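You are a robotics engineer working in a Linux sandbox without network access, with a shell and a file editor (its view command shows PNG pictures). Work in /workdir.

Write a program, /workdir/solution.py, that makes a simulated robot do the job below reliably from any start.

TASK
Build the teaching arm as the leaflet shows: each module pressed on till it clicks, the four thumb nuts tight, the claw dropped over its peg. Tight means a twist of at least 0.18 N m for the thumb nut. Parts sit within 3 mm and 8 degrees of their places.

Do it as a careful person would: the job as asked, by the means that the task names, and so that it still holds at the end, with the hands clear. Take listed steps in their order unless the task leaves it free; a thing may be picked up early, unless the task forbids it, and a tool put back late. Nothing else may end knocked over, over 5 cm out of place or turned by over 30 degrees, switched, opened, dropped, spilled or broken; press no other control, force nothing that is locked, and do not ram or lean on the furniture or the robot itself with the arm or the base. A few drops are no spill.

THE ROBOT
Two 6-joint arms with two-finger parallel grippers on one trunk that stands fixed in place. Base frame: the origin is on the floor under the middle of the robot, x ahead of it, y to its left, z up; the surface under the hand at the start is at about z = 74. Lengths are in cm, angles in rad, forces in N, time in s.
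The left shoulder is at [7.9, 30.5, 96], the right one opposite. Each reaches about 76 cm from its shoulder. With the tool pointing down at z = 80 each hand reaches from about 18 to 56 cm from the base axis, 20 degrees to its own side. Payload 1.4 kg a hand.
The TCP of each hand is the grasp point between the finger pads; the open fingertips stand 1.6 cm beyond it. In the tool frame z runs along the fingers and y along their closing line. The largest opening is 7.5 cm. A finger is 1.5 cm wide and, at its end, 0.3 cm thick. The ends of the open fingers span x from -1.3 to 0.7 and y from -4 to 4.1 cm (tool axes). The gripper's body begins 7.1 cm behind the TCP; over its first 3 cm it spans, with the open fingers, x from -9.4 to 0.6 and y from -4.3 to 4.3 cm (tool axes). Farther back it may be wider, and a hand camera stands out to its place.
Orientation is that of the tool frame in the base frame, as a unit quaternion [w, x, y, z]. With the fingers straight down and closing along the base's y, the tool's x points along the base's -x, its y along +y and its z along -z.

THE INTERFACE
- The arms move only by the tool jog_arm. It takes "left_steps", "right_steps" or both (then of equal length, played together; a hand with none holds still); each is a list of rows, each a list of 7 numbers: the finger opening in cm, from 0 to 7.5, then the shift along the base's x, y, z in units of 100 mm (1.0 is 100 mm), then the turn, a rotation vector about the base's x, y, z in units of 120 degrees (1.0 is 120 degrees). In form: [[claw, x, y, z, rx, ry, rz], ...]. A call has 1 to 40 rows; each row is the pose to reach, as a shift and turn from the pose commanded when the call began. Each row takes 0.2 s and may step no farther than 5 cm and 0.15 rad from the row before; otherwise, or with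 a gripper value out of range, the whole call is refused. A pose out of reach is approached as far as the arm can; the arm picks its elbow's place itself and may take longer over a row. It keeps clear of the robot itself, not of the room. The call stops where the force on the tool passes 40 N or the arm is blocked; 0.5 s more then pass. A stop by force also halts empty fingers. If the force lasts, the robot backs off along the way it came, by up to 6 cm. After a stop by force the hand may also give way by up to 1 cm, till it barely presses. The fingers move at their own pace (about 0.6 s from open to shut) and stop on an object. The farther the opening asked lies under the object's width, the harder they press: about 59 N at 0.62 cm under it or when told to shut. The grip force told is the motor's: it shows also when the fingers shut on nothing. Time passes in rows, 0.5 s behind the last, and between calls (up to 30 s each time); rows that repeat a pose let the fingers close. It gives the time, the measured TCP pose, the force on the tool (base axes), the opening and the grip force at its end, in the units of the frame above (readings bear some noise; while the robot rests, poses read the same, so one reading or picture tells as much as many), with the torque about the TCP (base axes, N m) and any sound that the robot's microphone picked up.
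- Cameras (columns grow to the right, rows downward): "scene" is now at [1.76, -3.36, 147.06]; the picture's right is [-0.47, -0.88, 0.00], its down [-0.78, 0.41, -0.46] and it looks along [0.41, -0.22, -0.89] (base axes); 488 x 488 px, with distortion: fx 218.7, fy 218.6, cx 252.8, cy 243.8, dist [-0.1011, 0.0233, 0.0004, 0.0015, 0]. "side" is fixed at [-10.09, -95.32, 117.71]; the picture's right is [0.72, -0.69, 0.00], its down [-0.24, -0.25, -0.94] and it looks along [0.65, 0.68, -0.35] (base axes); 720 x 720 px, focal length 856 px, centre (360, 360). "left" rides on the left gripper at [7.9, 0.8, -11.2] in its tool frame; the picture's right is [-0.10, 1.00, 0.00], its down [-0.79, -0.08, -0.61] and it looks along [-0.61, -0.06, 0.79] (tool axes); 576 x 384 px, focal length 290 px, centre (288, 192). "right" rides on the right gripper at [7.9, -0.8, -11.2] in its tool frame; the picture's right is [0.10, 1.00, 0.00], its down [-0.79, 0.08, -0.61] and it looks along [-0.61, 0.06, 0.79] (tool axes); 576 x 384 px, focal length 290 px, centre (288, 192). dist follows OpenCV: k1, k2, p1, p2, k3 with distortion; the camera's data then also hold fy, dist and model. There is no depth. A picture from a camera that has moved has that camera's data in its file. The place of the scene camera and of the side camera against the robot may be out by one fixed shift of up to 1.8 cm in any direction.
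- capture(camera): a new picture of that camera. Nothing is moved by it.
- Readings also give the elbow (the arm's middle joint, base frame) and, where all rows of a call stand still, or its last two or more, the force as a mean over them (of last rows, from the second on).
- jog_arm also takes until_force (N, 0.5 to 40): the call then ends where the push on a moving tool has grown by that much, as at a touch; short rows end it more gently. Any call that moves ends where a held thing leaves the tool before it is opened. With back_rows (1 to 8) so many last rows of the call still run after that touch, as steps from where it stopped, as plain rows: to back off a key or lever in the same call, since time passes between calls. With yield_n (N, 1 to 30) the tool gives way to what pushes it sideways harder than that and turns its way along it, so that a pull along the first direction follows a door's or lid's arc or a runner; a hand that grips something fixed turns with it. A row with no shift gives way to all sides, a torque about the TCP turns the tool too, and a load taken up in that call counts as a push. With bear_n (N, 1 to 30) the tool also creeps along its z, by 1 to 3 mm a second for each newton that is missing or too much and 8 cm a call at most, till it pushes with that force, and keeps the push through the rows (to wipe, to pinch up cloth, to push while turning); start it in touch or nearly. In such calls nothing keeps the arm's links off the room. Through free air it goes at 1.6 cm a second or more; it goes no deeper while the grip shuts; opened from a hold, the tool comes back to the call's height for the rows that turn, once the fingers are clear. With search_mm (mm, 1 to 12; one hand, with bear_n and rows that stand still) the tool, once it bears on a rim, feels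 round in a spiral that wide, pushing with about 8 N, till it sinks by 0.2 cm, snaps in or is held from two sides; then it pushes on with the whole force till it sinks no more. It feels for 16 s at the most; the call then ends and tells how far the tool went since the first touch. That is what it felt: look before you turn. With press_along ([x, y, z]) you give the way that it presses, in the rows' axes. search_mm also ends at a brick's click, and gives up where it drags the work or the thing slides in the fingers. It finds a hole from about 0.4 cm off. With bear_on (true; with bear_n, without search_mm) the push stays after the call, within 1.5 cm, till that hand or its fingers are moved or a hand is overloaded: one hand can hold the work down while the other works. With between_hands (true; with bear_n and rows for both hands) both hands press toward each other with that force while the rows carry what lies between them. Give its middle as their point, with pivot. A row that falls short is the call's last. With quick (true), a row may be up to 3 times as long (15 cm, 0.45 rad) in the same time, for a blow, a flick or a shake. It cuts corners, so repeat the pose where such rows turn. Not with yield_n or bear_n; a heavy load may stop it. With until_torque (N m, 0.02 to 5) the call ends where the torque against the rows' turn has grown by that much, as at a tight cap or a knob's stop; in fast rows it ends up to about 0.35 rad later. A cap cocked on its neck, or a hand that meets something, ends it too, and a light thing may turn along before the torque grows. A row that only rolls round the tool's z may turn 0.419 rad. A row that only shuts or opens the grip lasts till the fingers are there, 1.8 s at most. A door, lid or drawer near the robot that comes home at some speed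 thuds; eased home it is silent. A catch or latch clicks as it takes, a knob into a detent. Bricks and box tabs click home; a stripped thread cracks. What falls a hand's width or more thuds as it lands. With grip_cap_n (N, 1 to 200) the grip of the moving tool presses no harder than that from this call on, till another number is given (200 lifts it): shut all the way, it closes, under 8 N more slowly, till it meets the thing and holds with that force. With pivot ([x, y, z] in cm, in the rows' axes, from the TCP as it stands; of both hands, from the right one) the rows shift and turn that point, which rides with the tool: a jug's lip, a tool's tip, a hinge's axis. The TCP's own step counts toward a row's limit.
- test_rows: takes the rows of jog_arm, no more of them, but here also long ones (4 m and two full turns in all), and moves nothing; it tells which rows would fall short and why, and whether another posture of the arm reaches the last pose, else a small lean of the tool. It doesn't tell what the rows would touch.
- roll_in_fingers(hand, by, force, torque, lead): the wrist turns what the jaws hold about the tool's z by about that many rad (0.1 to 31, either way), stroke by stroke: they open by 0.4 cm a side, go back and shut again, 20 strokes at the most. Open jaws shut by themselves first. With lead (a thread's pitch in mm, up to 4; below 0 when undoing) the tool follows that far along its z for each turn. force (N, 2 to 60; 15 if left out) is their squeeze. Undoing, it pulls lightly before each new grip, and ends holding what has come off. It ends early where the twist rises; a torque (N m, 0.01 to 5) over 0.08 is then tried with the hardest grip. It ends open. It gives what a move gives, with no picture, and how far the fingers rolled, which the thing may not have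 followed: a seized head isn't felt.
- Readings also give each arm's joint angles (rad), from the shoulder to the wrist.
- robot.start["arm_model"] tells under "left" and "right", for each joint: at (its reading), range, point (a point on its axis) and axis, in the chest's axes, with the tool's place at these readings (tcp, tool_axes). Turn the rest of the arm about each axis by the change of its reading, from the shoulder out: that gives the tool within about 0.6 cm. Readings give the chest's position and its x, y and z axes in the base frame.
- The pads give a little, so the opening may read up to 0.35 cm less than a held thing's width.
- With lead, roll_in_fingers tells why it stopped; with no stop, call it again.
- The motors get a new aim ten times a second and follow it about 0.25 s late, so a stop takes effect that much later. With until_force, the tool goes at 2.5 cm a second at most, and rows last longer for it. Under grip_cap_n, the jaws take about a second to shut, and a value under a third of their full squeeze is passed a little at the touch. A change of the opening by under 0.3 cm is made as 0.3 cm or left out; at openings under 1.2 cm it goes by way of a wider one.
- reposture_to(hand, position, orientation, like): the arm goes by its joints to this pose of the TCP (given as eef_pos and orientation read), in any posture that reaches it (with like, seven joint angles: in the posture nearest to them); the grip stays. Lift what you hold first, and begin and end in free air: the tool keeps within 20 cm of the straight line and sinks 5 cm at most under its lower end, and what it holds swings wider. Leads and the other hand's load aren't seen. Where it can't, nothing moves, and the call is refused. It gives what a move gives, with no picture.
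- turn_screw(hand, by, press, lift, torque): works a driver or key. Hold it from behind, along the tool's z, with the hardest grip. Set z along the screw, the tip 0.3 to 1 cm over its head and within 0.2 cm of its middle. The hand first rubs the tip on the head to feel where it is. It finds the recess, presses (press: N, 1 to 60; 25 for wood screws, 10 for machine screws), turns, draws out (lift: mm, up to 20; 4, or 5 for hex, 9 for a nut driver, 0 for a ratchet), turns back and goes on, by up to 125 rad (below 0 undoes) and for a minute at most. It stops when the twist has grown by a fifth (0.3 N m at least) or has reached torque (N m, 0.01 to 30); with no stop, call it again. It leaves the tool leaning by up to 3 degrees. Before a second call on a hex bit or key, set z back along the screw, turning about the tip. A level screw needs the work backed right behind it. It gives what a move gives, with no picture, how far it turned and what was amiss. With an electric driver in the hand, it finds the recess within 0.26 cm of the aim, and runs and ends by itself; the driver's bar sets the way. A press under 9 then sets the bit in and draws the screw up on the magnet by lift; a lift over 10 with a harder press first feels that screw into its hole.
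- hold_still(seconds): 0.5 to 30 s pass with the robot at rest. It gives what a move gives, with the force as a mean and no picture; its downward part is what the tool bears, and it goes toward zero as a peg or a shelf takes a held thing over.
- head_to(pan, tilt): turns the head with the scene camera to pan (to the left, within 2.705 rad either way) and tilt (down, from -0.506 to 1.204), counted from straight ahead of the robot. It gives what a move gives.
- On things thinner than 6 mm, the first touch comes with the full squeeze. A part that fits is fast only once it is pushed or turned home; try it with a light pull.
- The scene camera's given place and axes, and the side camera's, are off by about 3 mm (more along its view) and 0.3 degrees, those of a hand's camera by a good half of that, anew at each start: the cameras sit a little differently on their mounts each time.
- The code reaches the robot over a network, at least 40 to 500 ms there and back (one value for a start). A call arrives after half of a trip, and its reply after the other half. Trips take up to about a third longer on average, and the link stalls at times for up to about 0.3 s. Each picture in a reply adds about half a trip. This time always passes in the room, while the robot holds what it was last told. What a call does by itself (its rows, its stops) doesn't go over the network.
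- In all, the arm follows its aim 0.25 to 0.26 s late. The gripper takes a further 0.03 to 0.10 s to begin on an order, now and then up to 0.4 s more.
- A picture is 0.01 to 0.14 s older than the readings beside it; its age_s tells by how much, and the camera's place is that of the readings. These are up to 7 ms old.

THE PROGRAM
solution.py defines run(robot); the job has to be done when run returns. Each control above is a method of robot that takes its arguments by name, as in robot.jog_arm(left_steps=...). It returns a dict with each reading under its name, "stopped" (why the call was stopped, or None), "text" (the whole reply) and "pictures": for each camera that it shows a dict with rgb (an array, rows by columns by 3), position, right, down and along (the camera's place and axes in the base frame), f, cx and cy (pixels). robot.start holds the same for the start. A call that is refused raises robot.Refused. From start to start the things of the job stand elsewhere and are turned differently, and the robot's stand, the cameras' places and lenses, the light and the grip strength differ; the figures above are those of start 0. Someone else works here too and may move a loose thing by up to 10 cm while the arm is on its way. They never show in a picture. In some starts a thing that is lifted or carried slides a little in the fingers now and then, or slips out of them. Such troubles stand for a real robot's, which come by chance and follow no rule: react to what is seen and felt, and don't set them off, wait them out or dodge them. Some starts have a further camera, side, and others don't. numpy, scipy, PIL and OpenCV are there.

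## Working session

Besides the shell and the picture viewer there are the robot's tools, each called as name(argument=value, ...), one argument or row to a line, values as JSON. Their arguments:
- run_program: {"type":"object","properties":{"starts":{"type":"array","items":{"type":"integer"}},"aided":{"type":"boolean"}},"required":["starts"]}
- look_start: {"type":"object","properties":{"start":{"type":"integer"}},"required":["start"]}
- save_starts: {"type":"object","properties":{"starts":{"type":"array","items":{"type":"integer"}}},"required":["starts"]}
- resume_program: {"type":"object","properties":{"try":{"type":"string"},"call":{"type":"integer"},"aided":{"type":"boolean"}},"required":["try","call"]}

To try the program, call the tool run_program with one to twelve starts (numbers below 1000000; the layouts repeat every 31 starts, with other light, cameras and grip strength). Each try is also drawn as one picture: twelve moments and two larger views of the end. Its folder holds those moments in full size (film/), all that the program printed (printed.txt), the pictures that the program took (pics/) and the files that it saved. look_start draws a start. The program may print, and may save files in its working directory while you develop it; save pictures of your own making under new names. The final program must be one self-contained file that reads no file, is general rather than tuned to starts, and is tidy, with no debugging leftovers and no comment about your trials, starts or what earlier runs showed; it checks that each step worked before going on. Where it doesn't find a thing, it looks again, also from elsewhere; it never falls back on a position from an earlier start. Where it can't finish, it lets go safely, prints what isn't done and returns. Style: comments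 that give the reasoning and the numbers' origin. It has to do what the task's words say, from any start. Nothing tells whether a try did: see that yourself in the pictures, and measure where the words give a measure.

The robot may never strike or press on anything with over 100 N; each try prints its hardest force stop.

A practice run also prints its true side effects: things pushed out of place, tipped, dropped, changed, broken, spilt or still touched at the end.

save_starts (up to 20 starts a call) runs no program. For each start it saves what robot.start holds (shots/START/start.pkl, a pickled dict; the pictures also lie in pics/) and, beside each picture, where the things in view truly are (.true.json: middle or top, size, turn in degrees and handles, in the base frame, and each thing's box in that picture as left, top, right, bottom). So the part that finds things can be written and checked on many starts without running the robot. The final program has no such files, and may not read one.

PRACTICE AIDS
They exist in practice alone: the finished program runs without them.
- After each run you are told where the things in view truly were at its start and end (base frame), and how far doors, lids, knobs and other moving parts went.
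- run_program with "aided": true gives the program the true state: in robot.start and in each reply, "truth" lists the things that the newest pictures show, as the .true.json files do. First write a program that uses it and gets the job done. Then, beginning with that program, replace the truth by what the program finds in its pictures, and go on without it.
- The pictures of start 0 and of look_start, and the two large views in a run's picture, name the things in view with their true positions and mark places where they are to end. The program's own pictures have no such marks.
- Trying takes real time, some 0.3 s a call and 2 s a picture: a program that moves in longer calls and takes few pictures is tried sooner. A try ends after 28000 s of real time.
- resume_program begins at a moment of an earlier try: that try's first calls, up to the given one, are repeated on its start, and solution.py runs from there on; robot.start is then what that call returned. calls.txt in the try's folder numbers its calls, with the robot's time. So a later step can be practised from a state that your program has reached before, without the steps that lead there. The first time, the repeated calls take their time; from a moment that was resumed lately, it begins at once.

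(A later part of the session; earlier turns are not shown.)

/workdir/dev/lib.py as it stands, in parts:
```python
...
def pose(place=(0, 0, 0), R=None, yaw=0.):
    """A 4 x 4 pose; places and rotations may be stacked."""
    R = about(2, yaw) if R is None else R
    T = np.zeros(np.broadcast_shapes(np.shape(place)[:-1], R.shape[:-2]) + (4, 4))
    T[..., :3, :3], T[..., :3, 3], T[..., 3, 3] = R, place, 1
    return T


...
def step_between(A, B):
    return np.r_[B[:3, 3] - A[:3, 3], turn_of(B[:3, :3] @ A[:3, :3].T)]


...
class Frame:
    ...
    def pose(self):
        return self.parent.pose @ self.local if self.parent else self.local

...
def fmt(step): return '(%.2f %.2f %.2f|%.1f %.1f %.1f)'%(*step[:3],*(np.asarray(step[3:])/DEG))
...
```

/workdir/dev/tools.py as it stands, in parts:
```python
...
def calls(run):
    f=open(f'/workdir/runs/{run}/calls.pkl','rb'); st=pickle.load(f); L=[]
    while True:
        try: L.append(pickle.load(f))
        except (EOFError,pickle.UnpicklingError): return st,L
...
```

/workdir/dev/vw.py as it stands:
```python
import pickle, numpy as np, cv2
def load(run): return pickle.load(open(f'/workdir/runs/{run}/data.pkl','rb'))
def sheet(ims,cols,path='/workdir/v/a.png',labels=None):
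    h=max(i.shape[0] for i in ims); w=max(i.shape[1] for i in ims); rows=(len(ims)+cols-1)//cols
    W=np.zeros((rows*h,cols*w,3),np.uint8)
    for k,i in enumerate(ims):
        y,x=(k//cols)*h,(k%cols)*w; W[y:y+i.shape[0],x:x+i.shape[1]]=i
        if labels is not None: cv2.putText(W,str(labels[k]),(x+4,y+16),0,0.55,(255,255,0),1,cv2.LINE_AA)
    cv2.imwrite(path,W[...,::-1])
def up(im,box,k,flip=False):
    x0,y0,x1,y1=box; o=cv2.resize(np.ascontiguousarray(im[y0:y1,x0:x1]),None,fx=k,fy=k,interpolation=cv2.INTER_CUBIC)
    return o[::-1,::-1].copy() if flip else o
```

```bash
cd /workdir/dev; cat > t_a.py <<'E'
from tools import *
from scipy.spatial.transform import Rotation as Ro
def T(r,s):
    q=r[s+'_orientation']; return pose(r[s+'_eef_pos'],Ro.from_quat([*q[1:],q[0]]).as_matrix())
for run,ns in (('027_start103',(438,439,440,441,455,456,469,470)),('026_start72',(554,555))):
    st,L=calls(run); D={c[0]:c for c in L}; prev=None
    for n in ns:
        c=D[n]; 
        if c[1]!='jog_arm': continue
        r=c[3]; t=T(r,'right'); print(n,len(c[2]['right_steps']),np.round(c[2]['right_steps'][0],3),fmt(step_between(prev,t)) if prev is not None else '',r['right_joint angles'],r['right_finger_gap'],r['clock']); prev=t
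E
python t_a.py; cd ../runs; for s in 1010 1026; do grep -v '] look' 027_start$s/log.txt | awk -v s=$s '{n=substr($1,2)+0} (s==1010 && n>=29 && n<=66) || (s==1026 && ((n>=28 && n<=39) || (n>=78 && n<=143)))' | sed -e 's/  */ /g' | grep -v "find.*\[\]" | cut -c1-150 | head -60; echo; done
```

```text
438 4 [ 4.4  -0.    0.01 -0.    0.01  0.01 -0.01]  [0.48, 0.923, 0.0, 1.14, 0.618, 1.501, -0.12] 2.39 754.3
439 1 [ 1.96 -0.04 -0.01 -0.01 -0.    0.01 -0.04] (-0.06 0.01 0.00|0.1 0.1 -4.3) [0.485, 0.918, 0.0, 1.148, 0.609, 1.534, -0.051] 2.39 755.2
440 1 [ 1.96 -0.02 -0.   -0.03 -0.    0.01 -0.04] (-0.06 0.03 -0.08|-0.3 0.3 -4.3) [0.492, 0.922, 0.0, 1.143, 0.616, 1.573, 0.024] 2.41 756.1
441 8 [4.4 0.  0.  0.  0.  0.  0. ] (0.03 -0.02 0.03|0.1 -0.1 -0.4) [0.492, 0.922, 0.0, 1.143, 0.616, 1.574, 0.03] 4.41 757.5
455 1 [ 1.96 -0.    0.   -0.   -0.    0.   -0.04] (0.07 0.09 0.24|0.0 -0.1 -4.1) [0.499, 0.922, 0.0, 1.134, 0.625, 1.609, 0.098] 2.44 775.8
456 8 [4.4 0.  0.  0.  0.  0.  0. ] (0.03 -0.01 0.05|0.2 -0.1 -0.2) [0.497, 0.92, 0.0, 1.134, 0.623, 1.609, 0.103] 4.42 777.2
469 1 [ 1.96 -0.05 -0.02 -0.04 -0.01  0.01 -0.04] (-0.24 -0.01 -0.22|-1.0 0.8 -0.4) [0.503, 0.934, 0.0, 1.115, 0.649, 1.621, 0.11] 2.44 796.8
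470 8 [4.4 0.  0.  0.  0.  0.  0. ] (-1.53 -0.26 2.88|-0.0 0.3 0.3) [0.511, 0.84, 0.0, 1.166, 0.698, 1.623, 0.115] 4.42 799.6
554 14 [ 4.4   0.03  0.03  0.01  0.01 -0.01  0.  ]  [0.508, 0.934, 0.0, 1.086, 1.126, 1.609, 1.662] 2.29 1065.5
555 13 [4.4 0.  0.  0.  0.  0.  0. ] (0.01 0.17 -0.08|0.1 -0.1 -0.4) [0.51, 0.935, 0.0, 1.086, 1.122, 1.607, 1.669] 4.37 1067.0
[29 47s] ##### drop spacer 2 [45.95 19.12 83.18] lean 21
[30 49s] SEEK spacer 2 [46.02 19.13 74.01]
[32 51s] guess spacer 2 0.5 [48.17 18.91 74.01] 0 -84
[32 51s] find spacer 2 [(0, 12.2), (1, 14.4), (2, 14.4), (3, 14.4), (3, 14.4), (5, 11.7)]
[32 51s] guess spacer 2 0.0 [46.93 19.09 74.63] 2 -103
[32 51s] guess spacer 2 0.0 [50.59 18.23 74.64] 1 -103
[34 55s] guess spacer 2 0.51 [48.46 18.16 74.01] 0 -102
[34 55s] find spacer 2 [(0, 10.4), (2, 15.0), (1, 15.0), (3, 15.1), (3, 15.0), (5, 9.9)]
[34 55s] guess spacer 2 0.0 [46.9 19.22 74.66] 3 167
[34 55s] guess spacer 2 0.0 [46.87 19.09 74.66] 3 169
[36 59s] guess spacer 2 0.48 [48.42 19.31 74.01] 0 -81
[36 59s] find spacer 2 [(0, 8.6), (1, 15.1), (2, 15.1), (3, 15.0), (3, 15.0), (5, 8.3)]
[36 59s] guess spacer 2 0.0 [50.5 18.24 74.67] 1 -101
[36 59s] guess spacer 2 0.0 [46.81 18.98 74.67] 2 -101
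[38 63s] guess spacer 2 0.49 [48.45 18.88 74.01] 0 -84
[38 63s] find spacer 2 [(0, 10.9), (1, 15.3), (2, 15.3), (4, 15.2), (3, 15.3), (5, 10.4)]
[38 63s] guess spacer 2 0.0 [46.87 19.02 74.66] 3 169
[38 63s] guess spacer 2 0.0 [46.88 19.02 74.66] 2 -102
[40 66s] guess spacer 2 0.0 [48.25 18.84 74.01] 0 -88
[40 66s] find spacer 2 [(0, 14.4), (1, 13.8), (2, 13.8), (3, 13.8), (3, 13.7), (5, 13.8)]
[40 66s] guess spacer 2 0.0 [48.32 18.72 74.01] 0 -74
[40 66s] guess spacer 2 0.0 [48.32 18.72 77.79] 5 -74
[43 73s] guess spacer 2 0.0 [47.51 19.52 74.01] 0 -89
[43 73s] find spacer 2 [(0, 9.7), (2, 12.4), (1, 12.4), (4, 12.4), (4, 12.4), (5, 9.4)]
[43 73s] guess spacer 2 0.15 [30.28 16.03 74.69] 1 -49
[43 73s] guess spacer 2 0.15 [27.45 13.54 74.69] 2 -49
[46 82s] guess spacer 2 0.47 [48.67 18.97 74.01] 0 -80
[46 82s] find spacer 2 [(0, 9.2), (1, 12.7), (2, 12.7), (4, 12.5), (4, 12.6), (5, 8.8)]
[46 82s] guess spacer 2 0.62 [51.67 18.04 74.64] 1 -101
[52 93s] find spacer 2 [(0, 19.7), (1, 45.4), (1, 45.4), (4, 45.5), (3, 45.6), (5, 18.9)]
[52 93s] guess spacer 2 0.73 [46.85 18.99 74.61] 3 -11
[52 93s] ##### found spacer 2 3 [46.85 18.99 74.61]
[52 93s] ===== righting spacer 2 3 3 115
[54 98s] approach (2.28 -0.29 -3.77|-0.4 -1.2 0.5) moved (-0.01 0.02 0.02|-0.0 -0.1 -0.2)
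[56 100s] approach (0.68 -0.11 -2.29|0.1 0.7 -0.0) moved (-0.02 0.03 0.04|-0.1 -0.2 -0.2)
[57 103s] gripped 1.25 51.8 [-4.4 0.6 1.7] (-0.02 0.11 0.05|0.2 -0.1 0.1)
[59 105s] lifted (-0.01 0.03 -0.01|-1.4 0.4 0.7) 0.7 1.25
[63 116s] down -0.1 [-1. 1.7 4. ] 1.1
[64 117s] down -0.4 [-3.9 8. 9.3] 1.1
[66 120s] ===== righting spacer 2 3 3 110

[28 50s] ##### drop head [36.78 10.61 83.12] lean 18
[29 52s] HEARD thud None
[29 52s] SEEK head [36.81 10.64 74.03]
[31 54s] guess head 0.4 [34.14 10.88 74.02] 0 -91
[31 54s] find head [(0, 22.4), (1, 20.9), (2, 20.5), (3, 22.3), (3, 16.1), (5, 15.9)]
[31 54s] guess head 0.72 [34.06 10.85 74.04] 0 -44
[37 66s] find head [(0, 57.8), (1, 55.3), (2, 57.0), (3, 59.9), (3, 43.3), (5, 42.4)]
[37 66s] guess head 0.75 [32.96 10.15 75.88] 3 -65
[37 66s] ##### found head 3 [32.96 10.15 75.88]
[37 66s] ===== righting head 3 0 55
[39 75s] guess head 0.59 [33.38 9.98 75.81] 3 -26
[39 75s] find head [(0, 20.8)]
[39 75s] guess head 0.55 [34.06 10.59 74.03] 0 -133
[39 75s] ##### SETBACK head the head is not where it was | drop_test:2576 relay:2354 pick:2281 confirm:1173
[78 165s] ##### drop spacer 1 [36.65 13.64 83.77] lean 8
[79 166s] SEEK spacer 1 [36.72 13.5 74.01]
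[81 168s] guess spacer 1 0.23 [33.92 10.96 74.01] 0 -113
[81 168s] find spacer 1 [(0, 11.4), (2, 15.1), (1, 15.1), (3, 15.1), (3, 15.0), (5, 10.9)]
[81 168s] guess spacer 1 0.61 [32.28 11.18 74.64] 3 163
[87 180s] find spacer 1 [(0, 34.3), (1, 43.7), (2, 43.7), (3, 43.9), (3, 43.6), (5, 33.0)]
[87 180s] guess spacer 1 0.39 [33.18 12.21 74.69] 3 -156
[87 180s] guess spacer 1 0.4 [33.54 12.4 74.69] 2 -164
[89 185s] guess spacer 1 0.0 [32.69 11.76 74.39] 3 154
[89 185s] find spacer 1 [(0, 10.9), (1, 15.5), (1, 15.4), (3, 15.4), (3, 15.3), (5, 10.5)]
[89 185s] guess spacer 1 0.0 [32.18 10.79 74.68] 1 89
[89 185s] guess spacer 1 0.0 [32.23 11.13 74.66] 1 83
[91 190s] guess spacer 1 0.0 [32.12 10.54 74.46] 3 154
[91 190s] find spacer 1 [(0, 11.9), (1, 15.0), (2, 15.0), (3, 14.8), (3, 15.0), (5, 11.4)]
[91 190s] guess spacer 1 0.0 [35.66 9.88 74.68] 3 172
[91 190s] guess spacer 1 0.0 [35.71 9.77 74.66] 2 79
[93 194s] guess spacer 1 0.0 [32.34 10.98 74.42] 3 166
[93 194s] find spacer 1 [(0, 11.7), (2, 15.1), (1, 15.1), (3, 15.1), (4, 15.2), (5, 11.3)]
[93 194s] guess spacer 1 0.0 [35.84 9.97 74.62] 4 161
[93 194s] guess spacer 1 0.0 [35.86 9.8 74.64] 1 -119
[95 197s] guess spacer 1 0.0 [32.12 10.96 74.5 ] 3 153
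[95 197s] find spacer 1 [(0, 7.8), (1, 13.0), (2, 13.0), (3, 12.8), (3, 13.0), (5, 7.5)]
[95 197s] guess spacer 1 0.5 [ 55.32 -23.24 74.67] 2 87
[104 216s] guess spacer 1 0.0 [ 55.61 -24.49 74.28] 2 95
[104 216s] find spacer 1 [(0, 8.6), (2, 10.4), (2, 10.4), (4, 10.5), (4, 10.5), (5, 8.2)]
[104 216s] guess spacer 1 0.25 [21.96 21.93 74.69] 4 -52
[104 216s] guess spacer 1 0.24 [21.99 22.1 74.69] 4 -55
[107 222s] guess spacer 1 0.0 [ 55.55 -23.34 74.73] 2 90
[107 222s] find spacer 1 [(0, 13.7), (2, 15.2), (2, 15.2), (4, 15.3), (4, 15.2), (5, 13.1)]
[107 222s] guess spacer 1 0.4 [34.04 12.46 74.69] 4 0
[107 222s] guess spacer 1 0.42 [34.02 12.46 74.69] 2 177
[109 227s] guess spacer 1 0.0 [ 55.34 -25.34 74.1 ] 2 87
[109 227s] find spacer 1 [(0, 13.9), (2, 15.4), (2, 15.4), (4, 15.3), (3, 15.4), (5, 13.4)]
[109 227s] guess spacer 1 0.36 [35.69 12.19 74.69] 2 110
[109 227s] guess spacer 1 0.37 [32.14 10.93 74.69] 2 -70
[112 234s] guess spacer 1 0.0 [ 55.53 -23.34 74.72] 2 90
[112 234s] find spacer 1 [(0, 7.6), (2, 12.5), (2, 12.5), (3, 12.5), (3, 12.4), (5, 7.3)]
[112 234s] guess spacer 1 0.0 [67.73 7.73 74.69] 2 165
[112 234s] guess spacer 1 0.0 [66.78 4.08 74.69] 2 -15
[114 238s] guess spacer 1 0.0 [ 56.31 -24.48 74.55] 2 67
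[114 238s] find spacer 1 [(0, 8.8), (2, 10.8), (2, 10.8), (3, 11.1), (4, 11.1), (5, 8.4)]
[114 238s] guess spacer 1 0.0 [ 66.94 -22.66 74.79] 4 -111
[114 238s] guess spacer 1 0.0 [ 68.06 -18.55 74.76] 3 74
[117 246s] guess spacer 1 0.0 [ 55.34 -23.35 74.73] 2 76
[117 246s] find spacer 1 [(0, 7.0), (1, 13.2), (2, 13.2), (4, 13.2), (4, 13.3), (5, 6.5)]
[117 246s] guess spacer 1 0.0 [61.54 9.43 74.67] 4 177
```

```bash
cd /workdir; ls; wc -l src/*.py; cat dev/mk.py; cat dev/m_full.py; cat dev/ed.py
```

```text
dev
old
pics
runs
shots
solution.py
src
start0
v
   288 src/a_geometry.py
    77 src/b_shapes.py
   214 src/c_vision.py
   196 src/d_belief.py
   288 src/e_arm.py
   323 src/f_world.py
   420 src/g_plan.py
   683 src/h_job.py
  2489 total
# builds solution.py for practice: library + recorder + a main file
import sys,glob
parts=[open(f).read() for f in sorted(glob.glob('/workdir/src/[a-z]_*.py'))]
lib=''.join(parts)+'\n'+open('/workdir/dev/rec.py').read()
open('/workdir/dev/lib.py','w').write(lib)
if len(sys.argv)>1:
    open('/workdir/solution.py','w').write(lib+'\n'+'\n'.join(open(f).read() for f in sys.argv[1:]))
@guarded
def run(robot):
    Job(robot).run()
def sub(f,a,b):
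    p='/workdir/src/'+f; s=open(p).read(); assert s.count(a)==1,(f,a[:70],s.count(a)); open(p,'w').write(s.replace(a,b))
def cut(f,a,z,b):
    """replace from the start of a up to (not including) z"""
    p='/workdir/src/'+f; s=open(p).read(); assert s.count(a)==1,(f,a[:70],s.count(a)); i=s.index(a); j=s.index(z,i+len(a)); open(p,'w').write(s[:i]+b+s[j:])
```

```bash
cd /workdir; cat src/a_geometry.py src/e_arm.py
```

```text
import collections
import functools
import itertools
import re

import cv2
import numpy as np
from scipy.spatial import ConvexHull

DEG = np.pi / 180
UP = np.array([0., 0., 1.])
TABLE_Z = 74.0


# ---------------------------------------------------------------- geometry

def unit(v):
    return v / (np.linalg.norm(v, axis=-1, keepdims=True) + 1e-12)


def cross_matrix(v):
    return np.array([[0, -v[2], v[1]], [v[2], 0, -v[0]], [-v[1], v[0], 0]])


def turn(vector):
    return cv2.Rodrigues(np.array(vector, float))[0]


def turn_of(rotation):
    return cv2.Rodrigues(np.ascontiguousarray(rotation, float))[0].ravel()


def about(axis, angle):
    """Rotations about one coordinate axis, for an angle or an array of them."""
    i, j = (axis + 1) % 3, (axis + 2) % 3
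    R = np.zeros(np.shape(angle) + (3, 3))
    R[..., axis, axis] = 1
    R[..., i, i] = R[..., j, j] = np.cos(angle)
    R[..., j, i] = np.sin(angle)
    R[..., i, j] = -np.sin(angle)
    return R


def pose(place=(0, 0, 0), R=None, yaw=0.):
    """A 4 x 4 pose; places and rotations may be stacked."""
    R = about(2, yaw) if R is None else R
    T = np.zeros(np.broadcast_shapes(np.shape(place)[:-1], R.shape[:-2]) + (4, 4))
    T[..., :3, :3], T[..., :3, 3], T[..., 3, 3] = R, place, 1
    return T


def inv(T):
    return np.linalg.inv(T)


def move(T, points):
    return np.asarray(points, float) @ T[:3, :3].T + T[:3, 3]


def move_each(poses, points):
    return points @ poses[:, :3, :3].transpose(0, 2, 1) + poses[:, None, :3, 3]


def nudged(T, step):
    """T shifted by step[:3] and turned about its own origin by step[3:] (outer axes)."""
    return pose(T[:3, 3] + step[:3], turn(step[3:]) @ T[:3, :3])


def step_between(A, B):
    return np.r_[B[:3, 3] - A[:3, 3], turn_of(B[:3, :3] @ A[:3, :3].T)]


def raised(T, height):
    return pose(UP * height) @ T


def yaw_of(T):
    return np.arctan2(T[1, 0], T[0, 0])


def lean_of(T):
    return np.arccos(np.clip(T[2, 2], -1, 1))


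# The six ways to lie on a table: upright, on one of four sides, upside down.
RESTS = np.array([about(axis, angle * DEG) for axis, angle in
                  ((0, 0), (0, 90), (0, -90), (1, 90), (1, -90), (0, 180))]).round()


def rest_of(T):
    """The number of the way to lie that a pose is nearest to."""
    return int((RESTS[:, 2] @ T[2, :3]).argmax())


def nearest_rotation(M):
    U, _, V = np.linalg.svd(M)
    return U @ V


# ---------------------------------------------------------------- solids

(ANY, TABLE, BLACK, SLATE, GREY, WHITE, ORANGE, GOLD, GREEN, RED, BLUE, ALU, STEEL,
 MIRROR, FINGER) = range(15)
CUBE = np.array(list(itertools.product((-1., 1.), repeat=3)))
SIDES = (-1, 1)


def span(middle, length):
    return middle - length / 2, middle + length / 2


def box(colour, x, y, z, yaw=0.):
    """Each extent is a (from, to) pair, or a length that is centred on the origin."""
    ends = np.array([span(0, e) if np.isscalar(e) else e for e in (x, y, z)], float)
    return ends.mean(1), (ends[:, 1] - ends[:, 0]) / 2, about(2, yaw), False, colour


def rod(colour, diameter, x, y, z):
    """A cylinder along the axis whose extent is a (from, to) pair."""
    axis = [np.isscalar(e) for e in (x, y, z)].index(False)
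    start, end = (x, y, z)[axis]
    half = np.array([diameter, diameter, abs(end - start)]) / 2
    middle = np.array([np.mean(e) for e in (x, y, z)])
    return middle, half, np.roll(np.eye(3), axis + 1, 0), True, colour


class Shape:
    """A union of coloured boxes and cylinders."""

    def __init__(self, solids):
        self.solids = solids
        self.centre, self.half, self.axes, self.round, self.colour = map(np.array, zip(*solids))
        corners = CUBE * self.half[:, None] @ self.axes.transpose(0, 2, 1) + self.centre[:, None]
        self.low, self.high = corners.min((0, 1)), corners.max((0, 1))
        self.middle = (self.low + self.high) / 2
        self.radius = np.linalg.norm(self.high - self.low) / 2
        self._skin = None

    def placed(self, T):
        return [(move(T, c), h, T[:3, :3] @ R, *rest) for c, h, R, *rest in self.solids]

    def extent(self, direction):
        """How far the shape's box reaches back and forth along a direction."""
        reach = (self.middle + CUBE * (self.high - self.low) / 2) @ direction
        return reach.min(), reach.max()

    def on_table(self, T):
        """The pose under T in which the shape lies flat on the table."""
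        rest = RESTS[rest_of(T)]
        return pose((*T[:2, 3], TABLE_Z - self.extent(rest[2])[0]),
                    about(2, yaw_of(T[:3, :3] @ rest.T)) @ rest)

    def distance(self, points):
        """Signed distance of the points from the surface."""
        local = (points - self.centre[:, None]) @ self.axes
        radial = np.linalg.norm(local[self.round, :, :2], axis=2)
        local[self.round, :, 0] = radial
        local[self.round, :, 1] = 0
        beyond = np.abs(local) - self.half[:, None]
        return (np.linalg.norm(np.maximum(beyond, 0), axis=2) + np.minimum(beyond.max(2), 0)).min(0)

    def cast(self, eye, rays):
        """Ray parameter, colour and normal at the first hit of each ray."""
        o = np.einsum('mji,mj->mi', self.axes, eye - self.centre)[:, :, None].astype('f4')
        d = (self.axes.transpose(0, 2, 1) @ rays.T).astype('f4') + 1e-9
        half = self.half[:, :, None].astype('f4')
        middle, width = -o / d, np.abs(half / d)
        near, far = middle - width, middle + width
        r = self.round
        if r.any():
            a = d[r, 0] ** 2 + d[r, 1] ** 2
            b = -(o[r, 0] * d[r, 0] + o[r, 1] * d[r, 1]) / a
            c = (half[r, 0] ** 2 - (o[r, 0] + b * d[r, 0]) ** 2 - (o[r, 1] + b * d[r, 1]) ** 2) / a
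            root = np.sign(c) * np.sqrt(np.abs(c))
            near[r, 0] = near[r, 1] = b - root
            far[r, 0] = far[r, 1] = b + root
        t = near.max(1)
        t[(t > far.min(1)) | (t < 0)] = np.inf
        solid, ray = t.argmin(0), np.arange(len(rays))
        t, face = t[solid, ray], near[solid, :, ray].argmax(1)
        normal = np.zeros((len(rays), 3))
        normal[ray, face] = -np.sign(d[solid, face, ray])
        wall = r[solid] & (face < 2) & np.isfinite(t)
        s = solid[wall]
        normal[wall, :2] = unit(o[s, :2, 0] + t[wall, None] * d[s, :2, ray[wall]])
        return t, self.colour[solid], np.einsum('nij,nj->ni', self.axes[solid], normal)

    def outline(self, eye, spacing):
        """Points and directions along the edges and rims that face the eye."""
        points, directions = [], []
        for centre, half, axes, is_round, _ in self.solids:
            e = axes.T @ (eye - centre)
            found, lines = [], []
            if is_round:
                count = max(8, int(2 * np.pi * half[0] / spacing))
                ring = about(2, np.arange(count) * 2 * np.pi / count)
                for end in SIDES:
                    seen = (end * e[2] > half[2]) | (ring[:, :, 0] @ e > half[0])
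                    if half[2] > .03 or end * e[2] > 0:
                        found.append((ring[seen, :, 0] + end * UP, ring[seen, :, 1]))
                off_axis = np.hypot(e[0], e[1])
                if off_axis > 1.05 * half[0]:
                    for side in SIDES:
                        angle = np.arctan2(e[1], e[0]) + side * np.arccos(half[0] / off_axis)
                        lines.append((2, about(2, angle)[:, 0]))
            else:
                for axis, a, b in itertools.product(range(3), SIDES, SIDES):
                    i, j = (axis + 1) % 3, (axis + 2) % 3
                    doubled = (half[i] < .03 and a * e[i] < 0) or (half[j] < .03 and b * e[j] < 0)
                    if (a * e[i] > half[i] or b * e[j] > half[j]) and not doubled:
                        lines.append((axis, np.roll([0., a, b], axis)))
            for axis, through in lines:
                count = int(2 * half[axis] / spacing + .5)
                along = np.tile(np.eye(3)[axis], (count, 1))
                found.append((through + along * (2 * np.arange(count)[:, None] + 1 - count)
                              / max(count, 1), along))
            for spots, along in found:
                points.append(centre + spots * half @ axes.T)
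                directions.append(along @ axes.T)
        return np.vstack(points), np.vstack(directions)

    def skin(self):
        """Points on the outer surface: places, normals, colours and the area of each."""
        if self._skin is None:
            spacing = .16 * self.radius ** .85
            patches = []
            for centre, half, axes, is_round, colour in self.solids:
                ticks = [np.linspace(-1, 1, n) * (h - .08) if n > 1 else np.zeros(1)
                         for h, n in zip(half, (2 * half / spacing + 1).astype(int))]
                faces = []
                for axis, side in itertools.product([2] if is_round else range(3), SIDES):
                    grid = [[side * half[i]] if i == axis else ticks[i] for i in range(3)]
                    spots = np.array(list(itertools.product(*grid)))
                    area = 4 * half.prod() / half[axis] / len(spots)
                    if is_round:
                        spots = spots[np.hypot(spots[:, 0], spots[:, 1]) < half[0]]
                    faces.append((spots, side * np.eye(3)[axis], area))
                count = max(6, 3 * len(ticks[0])) if is_round else 0
                for out in about(2, np.arange(count) * 2 * np.pi / max(count, 1))[:, :, 0]:
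                    faces.append((out * half[0] + np.outer(ticks[2], UP), out,
                                  4 * np.pi * half[0] * half[2] / count / len(ticks[2])))
                for spots, normal, area in faces:
                    patches += [(centre + axes @ s, axes @ normal, colour, area) for s in spots]
            places, normals, colours, areas = map(np.array, zip(*patches))
            outer = self.distance(places + .05 * normals) > .03
            self._skin = places[outer], normals[outer], colours[outer], areas[outer]
        return self._skin


class Wedge:
    """A stretch of a finger: the convex hull of two rectangular sections."""

    def __init__(self, first, second):
        self.ends = np.array([first, second], float)
        corners = self.ends.reshape(-1, 3)
        self.planes = np.unique(ConvexHull(corners).equations.round(6), axis=0)
        self.middle = corners.mean(0)
        self.radius = np.linalg.norm(corners - self.middle, axis=1).max()

    def cast(self, eye, rays):
        slope = rays @ self.planes[:, :3].T + 1e-12
        t = -(self.planes[:, :3] @ eye + self.planes[:, 3]) / slope
        near = np.where(slope < 0, t, -np.inf)
        face, far = near.argmax(1), np.where(slope > 0, t, np.inf).min(1)
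        t = near.max(1)
        t[(t > far) | (t < 0)] = np.inf
        return t, np.full(len(rays), FINGER), self.planes[face, :3]


def cast(items, rays, table):
    """Depth, colour, normal and item index that each ray meets (all in camera axes)."""
    depth = (table[:3, 2] @ table[:3, 3]) / (rays @ table[:3, 2] + 1e-12)
    depth[depth < 0] = np.inf
    colour = np.where(depth < 200, TABLE, ANY)
    normal = np.tile(table[:3, 2], (len(rays), 1))
    item = np.full(len(rays), -1)
    heading = unit(rays)
    for k, (shape, T) in enumerate(items):
        middle = move(T, shape.middle)
        along = heading @ middle
        near = (middle @ middle - along ** 2 < shape.radius ** 2) & (along > -shape.radius)
        if near.any():
            i = np.flatnonzero(near)
            t, c, n = shape.cast(-T[:3, 3] @ T[:3, :3], rays[i] @ T[:3, :3])
            hit = np.isfinite(t) & (t < depth[i] + 1e-3)
            i = i[hit]
            depth[i], colour[i], normal[i], item[i] = t[hit], c[hit], n[hit] @ T[:3, :3].T, k
    return depth, colour, normal, item


# ---------------------------------------------------------------- the arms

JOINTS = [0, 1, 3, 4, 5, 6]                 # the third of the seven readings is a dummy
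DOWN = np.diag([-1., 1., -1.])              # the tool pointing down, closing along y
WIDEST = 7.5
ROW_UNITS = np.array([10.] * 3 + [120 * DEG] * 3)

# A finger's sections along the tool's z: (z, x from, x to, thickness), from the hand pictures.
FINGER_SECTIONS = [(1.65, -.8, .25, .28), (-1., -2.8, .5, .72), (-5., -5.6, .4, 2.55),
                   (-7.1, -7.5, .4, 2.7)]


def finger_section(side, z, x0, x1, thickness):
    return [(x, side * y, z) for x in (x0, x1) for y in (0, thickness)]


FINGERS = {side: [Wedge(finger_section(side, *a), finger_section(side, *b))
                  for a, b in zip(FINGER_SECTIONS, FINGER_SECTIONS[1:])] for side in SIDES}
PALM = Shape([box(FINGER, (-9.4, .6), 13., (-9., -6.))])


def tool_axes(heading, tilt):
    """Fingers down, then swung by tilt about their closing line toward the heading."""
    return about(2, heading) @ about(1, -np.asarray(tilt, float)) @ DOWN


class Setback(Exception):
    """A step went wrong in a way that a fresh attempt may mend; blame: by the way it was tried."""

    def __init__(self, reason, blame=True):
        super().__init__(reason)
        self.blame = blame


class Stopped(Setback):
    """The robot ended a move early."""


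class Arm:
    """Kinematics and reading errors of one arm, and the moves that it makes.

    Joint angles are kept in one convention for both arms: swing, shoulder, elbow, wrist pitch,
    wrist yaw and roll, the last two being zero with the tool in the arm's plane.
    """

    # The readings' errors: six joint offsets, the sag of four joints under weight, and a shift.
    ERROR_SPREAD = [.035] * 6 + [.035] * 4 + [.5] * 3
    # What that model leaves over, and the joint travel (rad) after which it is a new draw.
    SLACK, SLACK_TRAVEL = np.array([.07] * 3 + [.25 * DEG] * 3), .6
    # Friction makes each joint stop about this far short of its command.
    STICTION = np.array([.1, .17, .17, .5, .33, .33]) * DEG
    # N m per rad between a joint's command and the link that it drives.
    STIFFNESS = np.array([300., 300., 300., 20., 20., 20.])
    # This near to straight, the elbow may turn only so far a row: if it goes faster, the hand is
    # up to 3 cm from where it reads for a second or two.
    STRETCHED, STRETCHED_STEP = .48, 1.6 * DEG

    def __init__(self, robot, side, kalman):
        self.robot, self.side, self.kalman = robot, side, kalman
        model = robot.start['arm_model'][side]
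        chest = np.array(robot.start['chest position'])
        points, axes = np.array(model['point'])[JOINTS] + chest, np.array(model['axis'])[JOINTS]
        tool = pose(chest + model['tcp'], nearest_rotation(np.array(model['tool_axes']).T))
        outward = unit((points[1] - points[0]) * [1, 1, 0])
        self.signs = np.sign([axes[0, 2], 1, 1, 1, -axes[4] @ outward, axes[5] @ tool[:3, 2]])
        self.zero = np.array([0, 0, 0, 0, np.pi / 2, 0])
        limits = self.signs * (np.array(model['range'])[JOINTS].T - self.zero)
        self.limits = np.sort(limits, 0)
        q = self.signs * (np.array(model['at'])[JOINTS] - self.zero)
        # Links as complex numbers (up + i outward), each for a joint angle of zero.
        wrist = points[4] + axes[4] * ((points[5] - points[4]) @ axes[4])
        chain = np.vstack([points[:4], wrist])
        self.links = (np.diff(chain @ UP + 1j * chain @ outward)
                      * np.exp(-1j * np.r_[0, np.cumsum(q[1:4])]))
        self.foot, self.grip_offset = points[0], (tool[:3, 3] - wrist) @ tool[:3, :3]

        self.q, self.aim = q, q
        self.opening = self.gap = WIDEST
        self.errors = np.zeros(len(self.ERROR_SPREAD))
        kalman.enrol(self, self.ERROR_SPREAD)
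        self.tool = Frame(kalman, self, np.eye(4), self.SLACK)
        self.table_tint = np.zeros(3, 'f4')
        view = View(robot.start['pictures'][side], self.table_tint)
        self.reported_mount = inv(tool) @ view.reported
        self.camera = Frame(kalman, self.tool, self.reported_mount, [.15] * 3 + [.3 * DEG] * 3)
        self.held, self.clicks = None, 0
        self.drag, self.offset = np.zeros(6), np.zeros(6)

    # ---- kinematics

    def skeleton(self, q):
        """Tool poses, and the places of foot, shoulder, elbow, wrist and wrist centre."""
        q = np.asarray(q)
        pitch = np.concatenate([0 * q[..., :1], np.cumsum(q[..., 1:4], -1)], -1)
        plane = np.cumsum(self.links * np.exp(1j * pitch), -1)
        plane = np.concatenate([0 * plane[..., :1], plane], -1)[..., None]
        swing = about(2, q[..., 0])
        joints = self.foot + plane.real * UP + plane.imag * swing[..., None, :, 0]
        R = (swing @ about(1, pitch[..., 3] - np.pi) @ about(0, -q[..., 4])
             @ about(2, -q[..., 5]) @ DOWN)
        return pose(joints[..., 4, :] + R @ self.grip_offset, R), joints

    def forward(self, q):
        return self.skeleton(q)[0]

    def inverse(self, T):
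        """Elbow-up joint angles for poses as the motors read them; NaN where out of reach."""
        wrist = T[..., :3, 3] - T[..., :3, :3] @ self.grip_offset - self.foot
        swing = np.arctan2(wrist[..., 1], wrist[..., 0])
        M = about(2, -swing) @ T[..., :3, :3] @ DOWN
        pitch = np.arctan2(M[..., 0, 2], M[..., 2, 2]) + np.pi
        yaw = np.arcsin(np.clip(M[..., 1, 2], -1, 1))
        roll = -np.arctan2(M[..., 1, 0], M[..., 1, 1])
        column, upper, fore, hand = self.links
        reach = (wrist[..., 2] + 1j * np.hypot(wrist[..., 0], wrist[..., 1])
                 - column - hand * np.exp(1j * pitch))
        cosine = (abs(reach) ** 2 - abs(upper) ** 2 - abs(fore) ** 2) / (2 * abs(upper * fore))
        elbow = np.arccos(np.where(abs(cosine) < 1, cosine, np.nan)) - np.angle(fore / upper)
        shoulder = np.angle(reach) - np.angle(upper + fore * np.exp(1j * elbow))
        return np.stack([swing, shoulder, elbow, pitch - shoulder - elbow, yaw, roll], -1)

    def room(self, q):
        """The least angle by which joints may still turn; the elbow ends just short of straight."""
        room = np.minimum(q - self.limits[0], self.limits[1] - q).min(-1)
        return np.nan_to_num(np.minimum(room, .5 * (self.crook(q) - .06)), nan=-1.)

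    def crook(self, q):
        """How far the elbow is from straight."""
        return q[..., 2] + np.angle(self.links[2] / self.links[1])

    def jacobian(self, q):
        T, joints = self.skeleton(q)
        swing = about(2, q[0])
        yaw_axis = -(swing @ about(1, q[1:4].sum() - np.pi))[:, 0]
        axes = np.array([UP, swing[:, 1], swing[:, 1], swing[:, 1], yaw_axis, T[:3, 2]])
        return np.vstack([np.cross(axes, T[:3, 3] - joints[[0, 1, 2, 3, 4, 4]]).T, axes.T])

    def sag(self, q):
        """The pattern of the weight's torque on the shoulder, elbow and two wrist joints."""
        T, joints = self.skeleton(q)
        hand = T[..., :3, :] @ [-4.4, 0, -14., 1]
        places = np.concatenate([joints, hand[..., None, :]], -2) @ about(2, q[..., 0])
        _, shoulder, elbow, wrist, _, hand = np.moveaxis(places[..., 0], -1, 0)
        sideways = (places[..., 5, 1] - places[..., 4, 1]) * -np.cos(q[..., 1:4].sum(-1))
        return np.stack([hand + elbow + .7 * wrist - 2.7 * shoulder,
                         hand + .7 * wrist - 1.7 * elbow, hand - wrist, sideways], -1) / 50

    def bent(self, q):
        bent = q + self.errors[:6]
        bent[..., 1:5] += self.sag(q) * self.errors[6:10]
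        return bent

    def true_pose(self, q):
        return pose(self.errors[10:]) @ self.forward(self.bent(np.asarray(q)))

    def joints_for(self, T):
        """The readings at which the tool truly has this pose."""
        bent = self.inverse(pose(-self.errors[10:]) @ T @ inv(self.tool.local))
        q = bent
        for _ in range(3):
            q = q + bent - self.bent(q)
        return q

    # ---- the filter's side

    @property
    def pose(self):
        return self.true_pose(self.q)

    def locate(self):
        slopes = np.zeros((6, len(self.kalman.cov)))
        J = self.jacobian(self.bent(self.q))
        slopes[:, self.index] = np.c_[J, J[:, 1:5] * self.sag(self.q), np.eye(6)[:, :3]]
        return self.pose, slopes

    def shift(self, step):
        self.errors = self.errors + step

    def unsettle(self, keep):
        self.kalman.fade(self.tool, keep, self.SLACK)
        self.tool.local = nudged(np.eye(4), keep * step_between(np.eye(4), self.tool.local))

    def arrive(self, T):
        """Takes in a new reading of the tool's pose."""
        q = self.inverse(T)
        if np.isfinite(q).all():
            self.unsettle(.9 * np.exp(-np.abs(q - self.q).sum() / self.SLACK_TRAVEL))
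            self.q = q

    def read(self, reply):
        q = self.signs * (np.array(reply[self.side + '_joint angles'])[JOINTS] - self.zero)
        self.arrive(pose(reply[self.side + '_eef_pos'], self.forward(q)[:3, :3]))
        self.gap, self.squeeze = reply[self.side + '_finger_gap'], reply[self.side + '_finger_force']
        self.force = np.array(reply[self.side + '_force'])
        self.torque = np.array(reply[self.side + '_ft_torque'])

    def listen(self, reply):
        heard = str(reply.get('heard'))
        self.clicks += 'snap' in heard or 'click' in heard
        if reply.get('heard') or reply.get('stopped'): log('   HEARD', heard, reply.get('stopped'))   #DEV
        return reply

    def capture(self):
        reply = self.listen(self.robot.capture(camera=self.side))
        view = View(reply['pictures'][self.side], self.table_tint)
        view.n = getattr(self.robot, 'n', 0)   #DEV
        self.recall(view)
        return view

    def recall(self, view):
        """Takes the arm to stand as it did for this picture."""
        self.arrive(view.reported @ inv(self.reported_mount))

    def hand_items(self):
        T = self.tool.pose
        return [(wedge, T @ pose((0, side * self.gap / 2, 0)))
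                for side in SIDES for wedge in FINGERS[side]] + [(PALM, T)]

    # ---- moving

    def jog(self, path, openings=None, **manner):
        """Plays joint angles row by row; the rows count from the last command."""
        openings = np.broadcast_to(self.opening if openings is None else openings, len(path))
        path = np.clip(path, self.limits[0] + .02, self.limits[1] - .02)
        stride = 13. if manner.get('quick') else 4.5
        rows = [(q, float(opening)) for a, b, opening in zip([self.aim, *path], path, openings)
                for q in self.between(a, b, stride)]
        for first in range(0, len(rows), 40):
            stretch, start = rows[first:first + 40], self.forward(self.aim)
            steps = [[opening, *(step_between(start, self.forward(q)) / ROW_UNITS).tolist()]
                     for q, opening in stretch]
            reply = self.listen(self.robot.jog_arm(**{self.side + '_steps': steps}, **manner))
            self.read(reply)
            self.aim, self.opening = stretch[-1]
            # A row that falls short ends the call as a stop does, with the command at the reading.
            stop = reply['stopped'] or re.search('out of reach.*|$', reply['text'])[0]
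            if stop:
                row = int(re.search(r'row (\d+)|$', stop)[1] or len(stretch))
                self.aim, self.offset, self.opening = self.q, np.zeros(6), stretch[row - 1][1]
                raise Stopped(stop)

    def between(self, start, end, stride):
        """Joint angles from start (left out) to end, the tool making at most this stride."""
        poses = self.forward(np.linspace(start, end, 5))
        steps = np.array([step_between(a, b) for a, b in zip(poses, poses[1:])])
        count = 4 * max(np.linalg.norm(steps[:, :3], axis=1).max() / stride,
                        np.linalg.norm(steps[:, 3:], axis=1).max() / (.032 * stride))
        if min(self.crook(start), self.crook(end)) < self.STRETCHED:
            count = max(count, abs(end[2] - start[2]) / self.STRETCHED_STEP)
        return list(np.linspace(start, end, max(1, int(np.ceil(count))) + 1)[1:])

    def line(self, waypoints, stride, start=None):
        """Tool poses along straight lines through the waypoints."""
        poses = [self.tool.pose if start is None else start]
        for T in waypoints:
            origin, step = poses[-1], step_between(poses[-1], T)
            count = int(max(np.linalg.norm(step[:3]) / stride, np.linalg.norm(step[3:]) / .09)) + 1
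            poses += [nudged(origin, step * (k + 1) / count) for k in range(count)]
        return poses[1:]

    def rows_for(self, poses, friction=1.):
        """Commands that lead the tool through the poses, allowing for each joint's friction."""
        path = self.joints_for(np.array(poses))
        if not np.isfinite(path).all():
            raise Setback('the arm cannot reach that far')
        rows, most = [], friction * self.STICTION
        for before, q in zip(np.vstack([self.q, path]), path):
            self.drag = np.clip(self.drag + 4 * (q - before), -most, most)
            rows.append(q + self.drag + self.offset)
        return rows

    def give(self, force, point):
        """How far beyond its place each joint is to be sent to push with this force at a point.

        The wrist is far softer than the arm, so a command that merely lies below a tilted tool
        would push along the fingers and shove the work aside.
        """
        lever = point - self.tool.pose[:3, 3]
        return self.jacobian(self.q).T @ np.r_[force, np.cross(lever, force)] / 100 / self.STIFFNESS

    def steer(self, *waypoints, stride=1., free=True, friction=1.):
        """Straight moves; where they end free of any touch, they show what commands are off by."""
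        rows = self.rows_for(self.line(waypoints, stride), friction)
        self.jog(rows + rows[-1:])
        if free:
            self.offset = self.aim - self.q - self.drag
```

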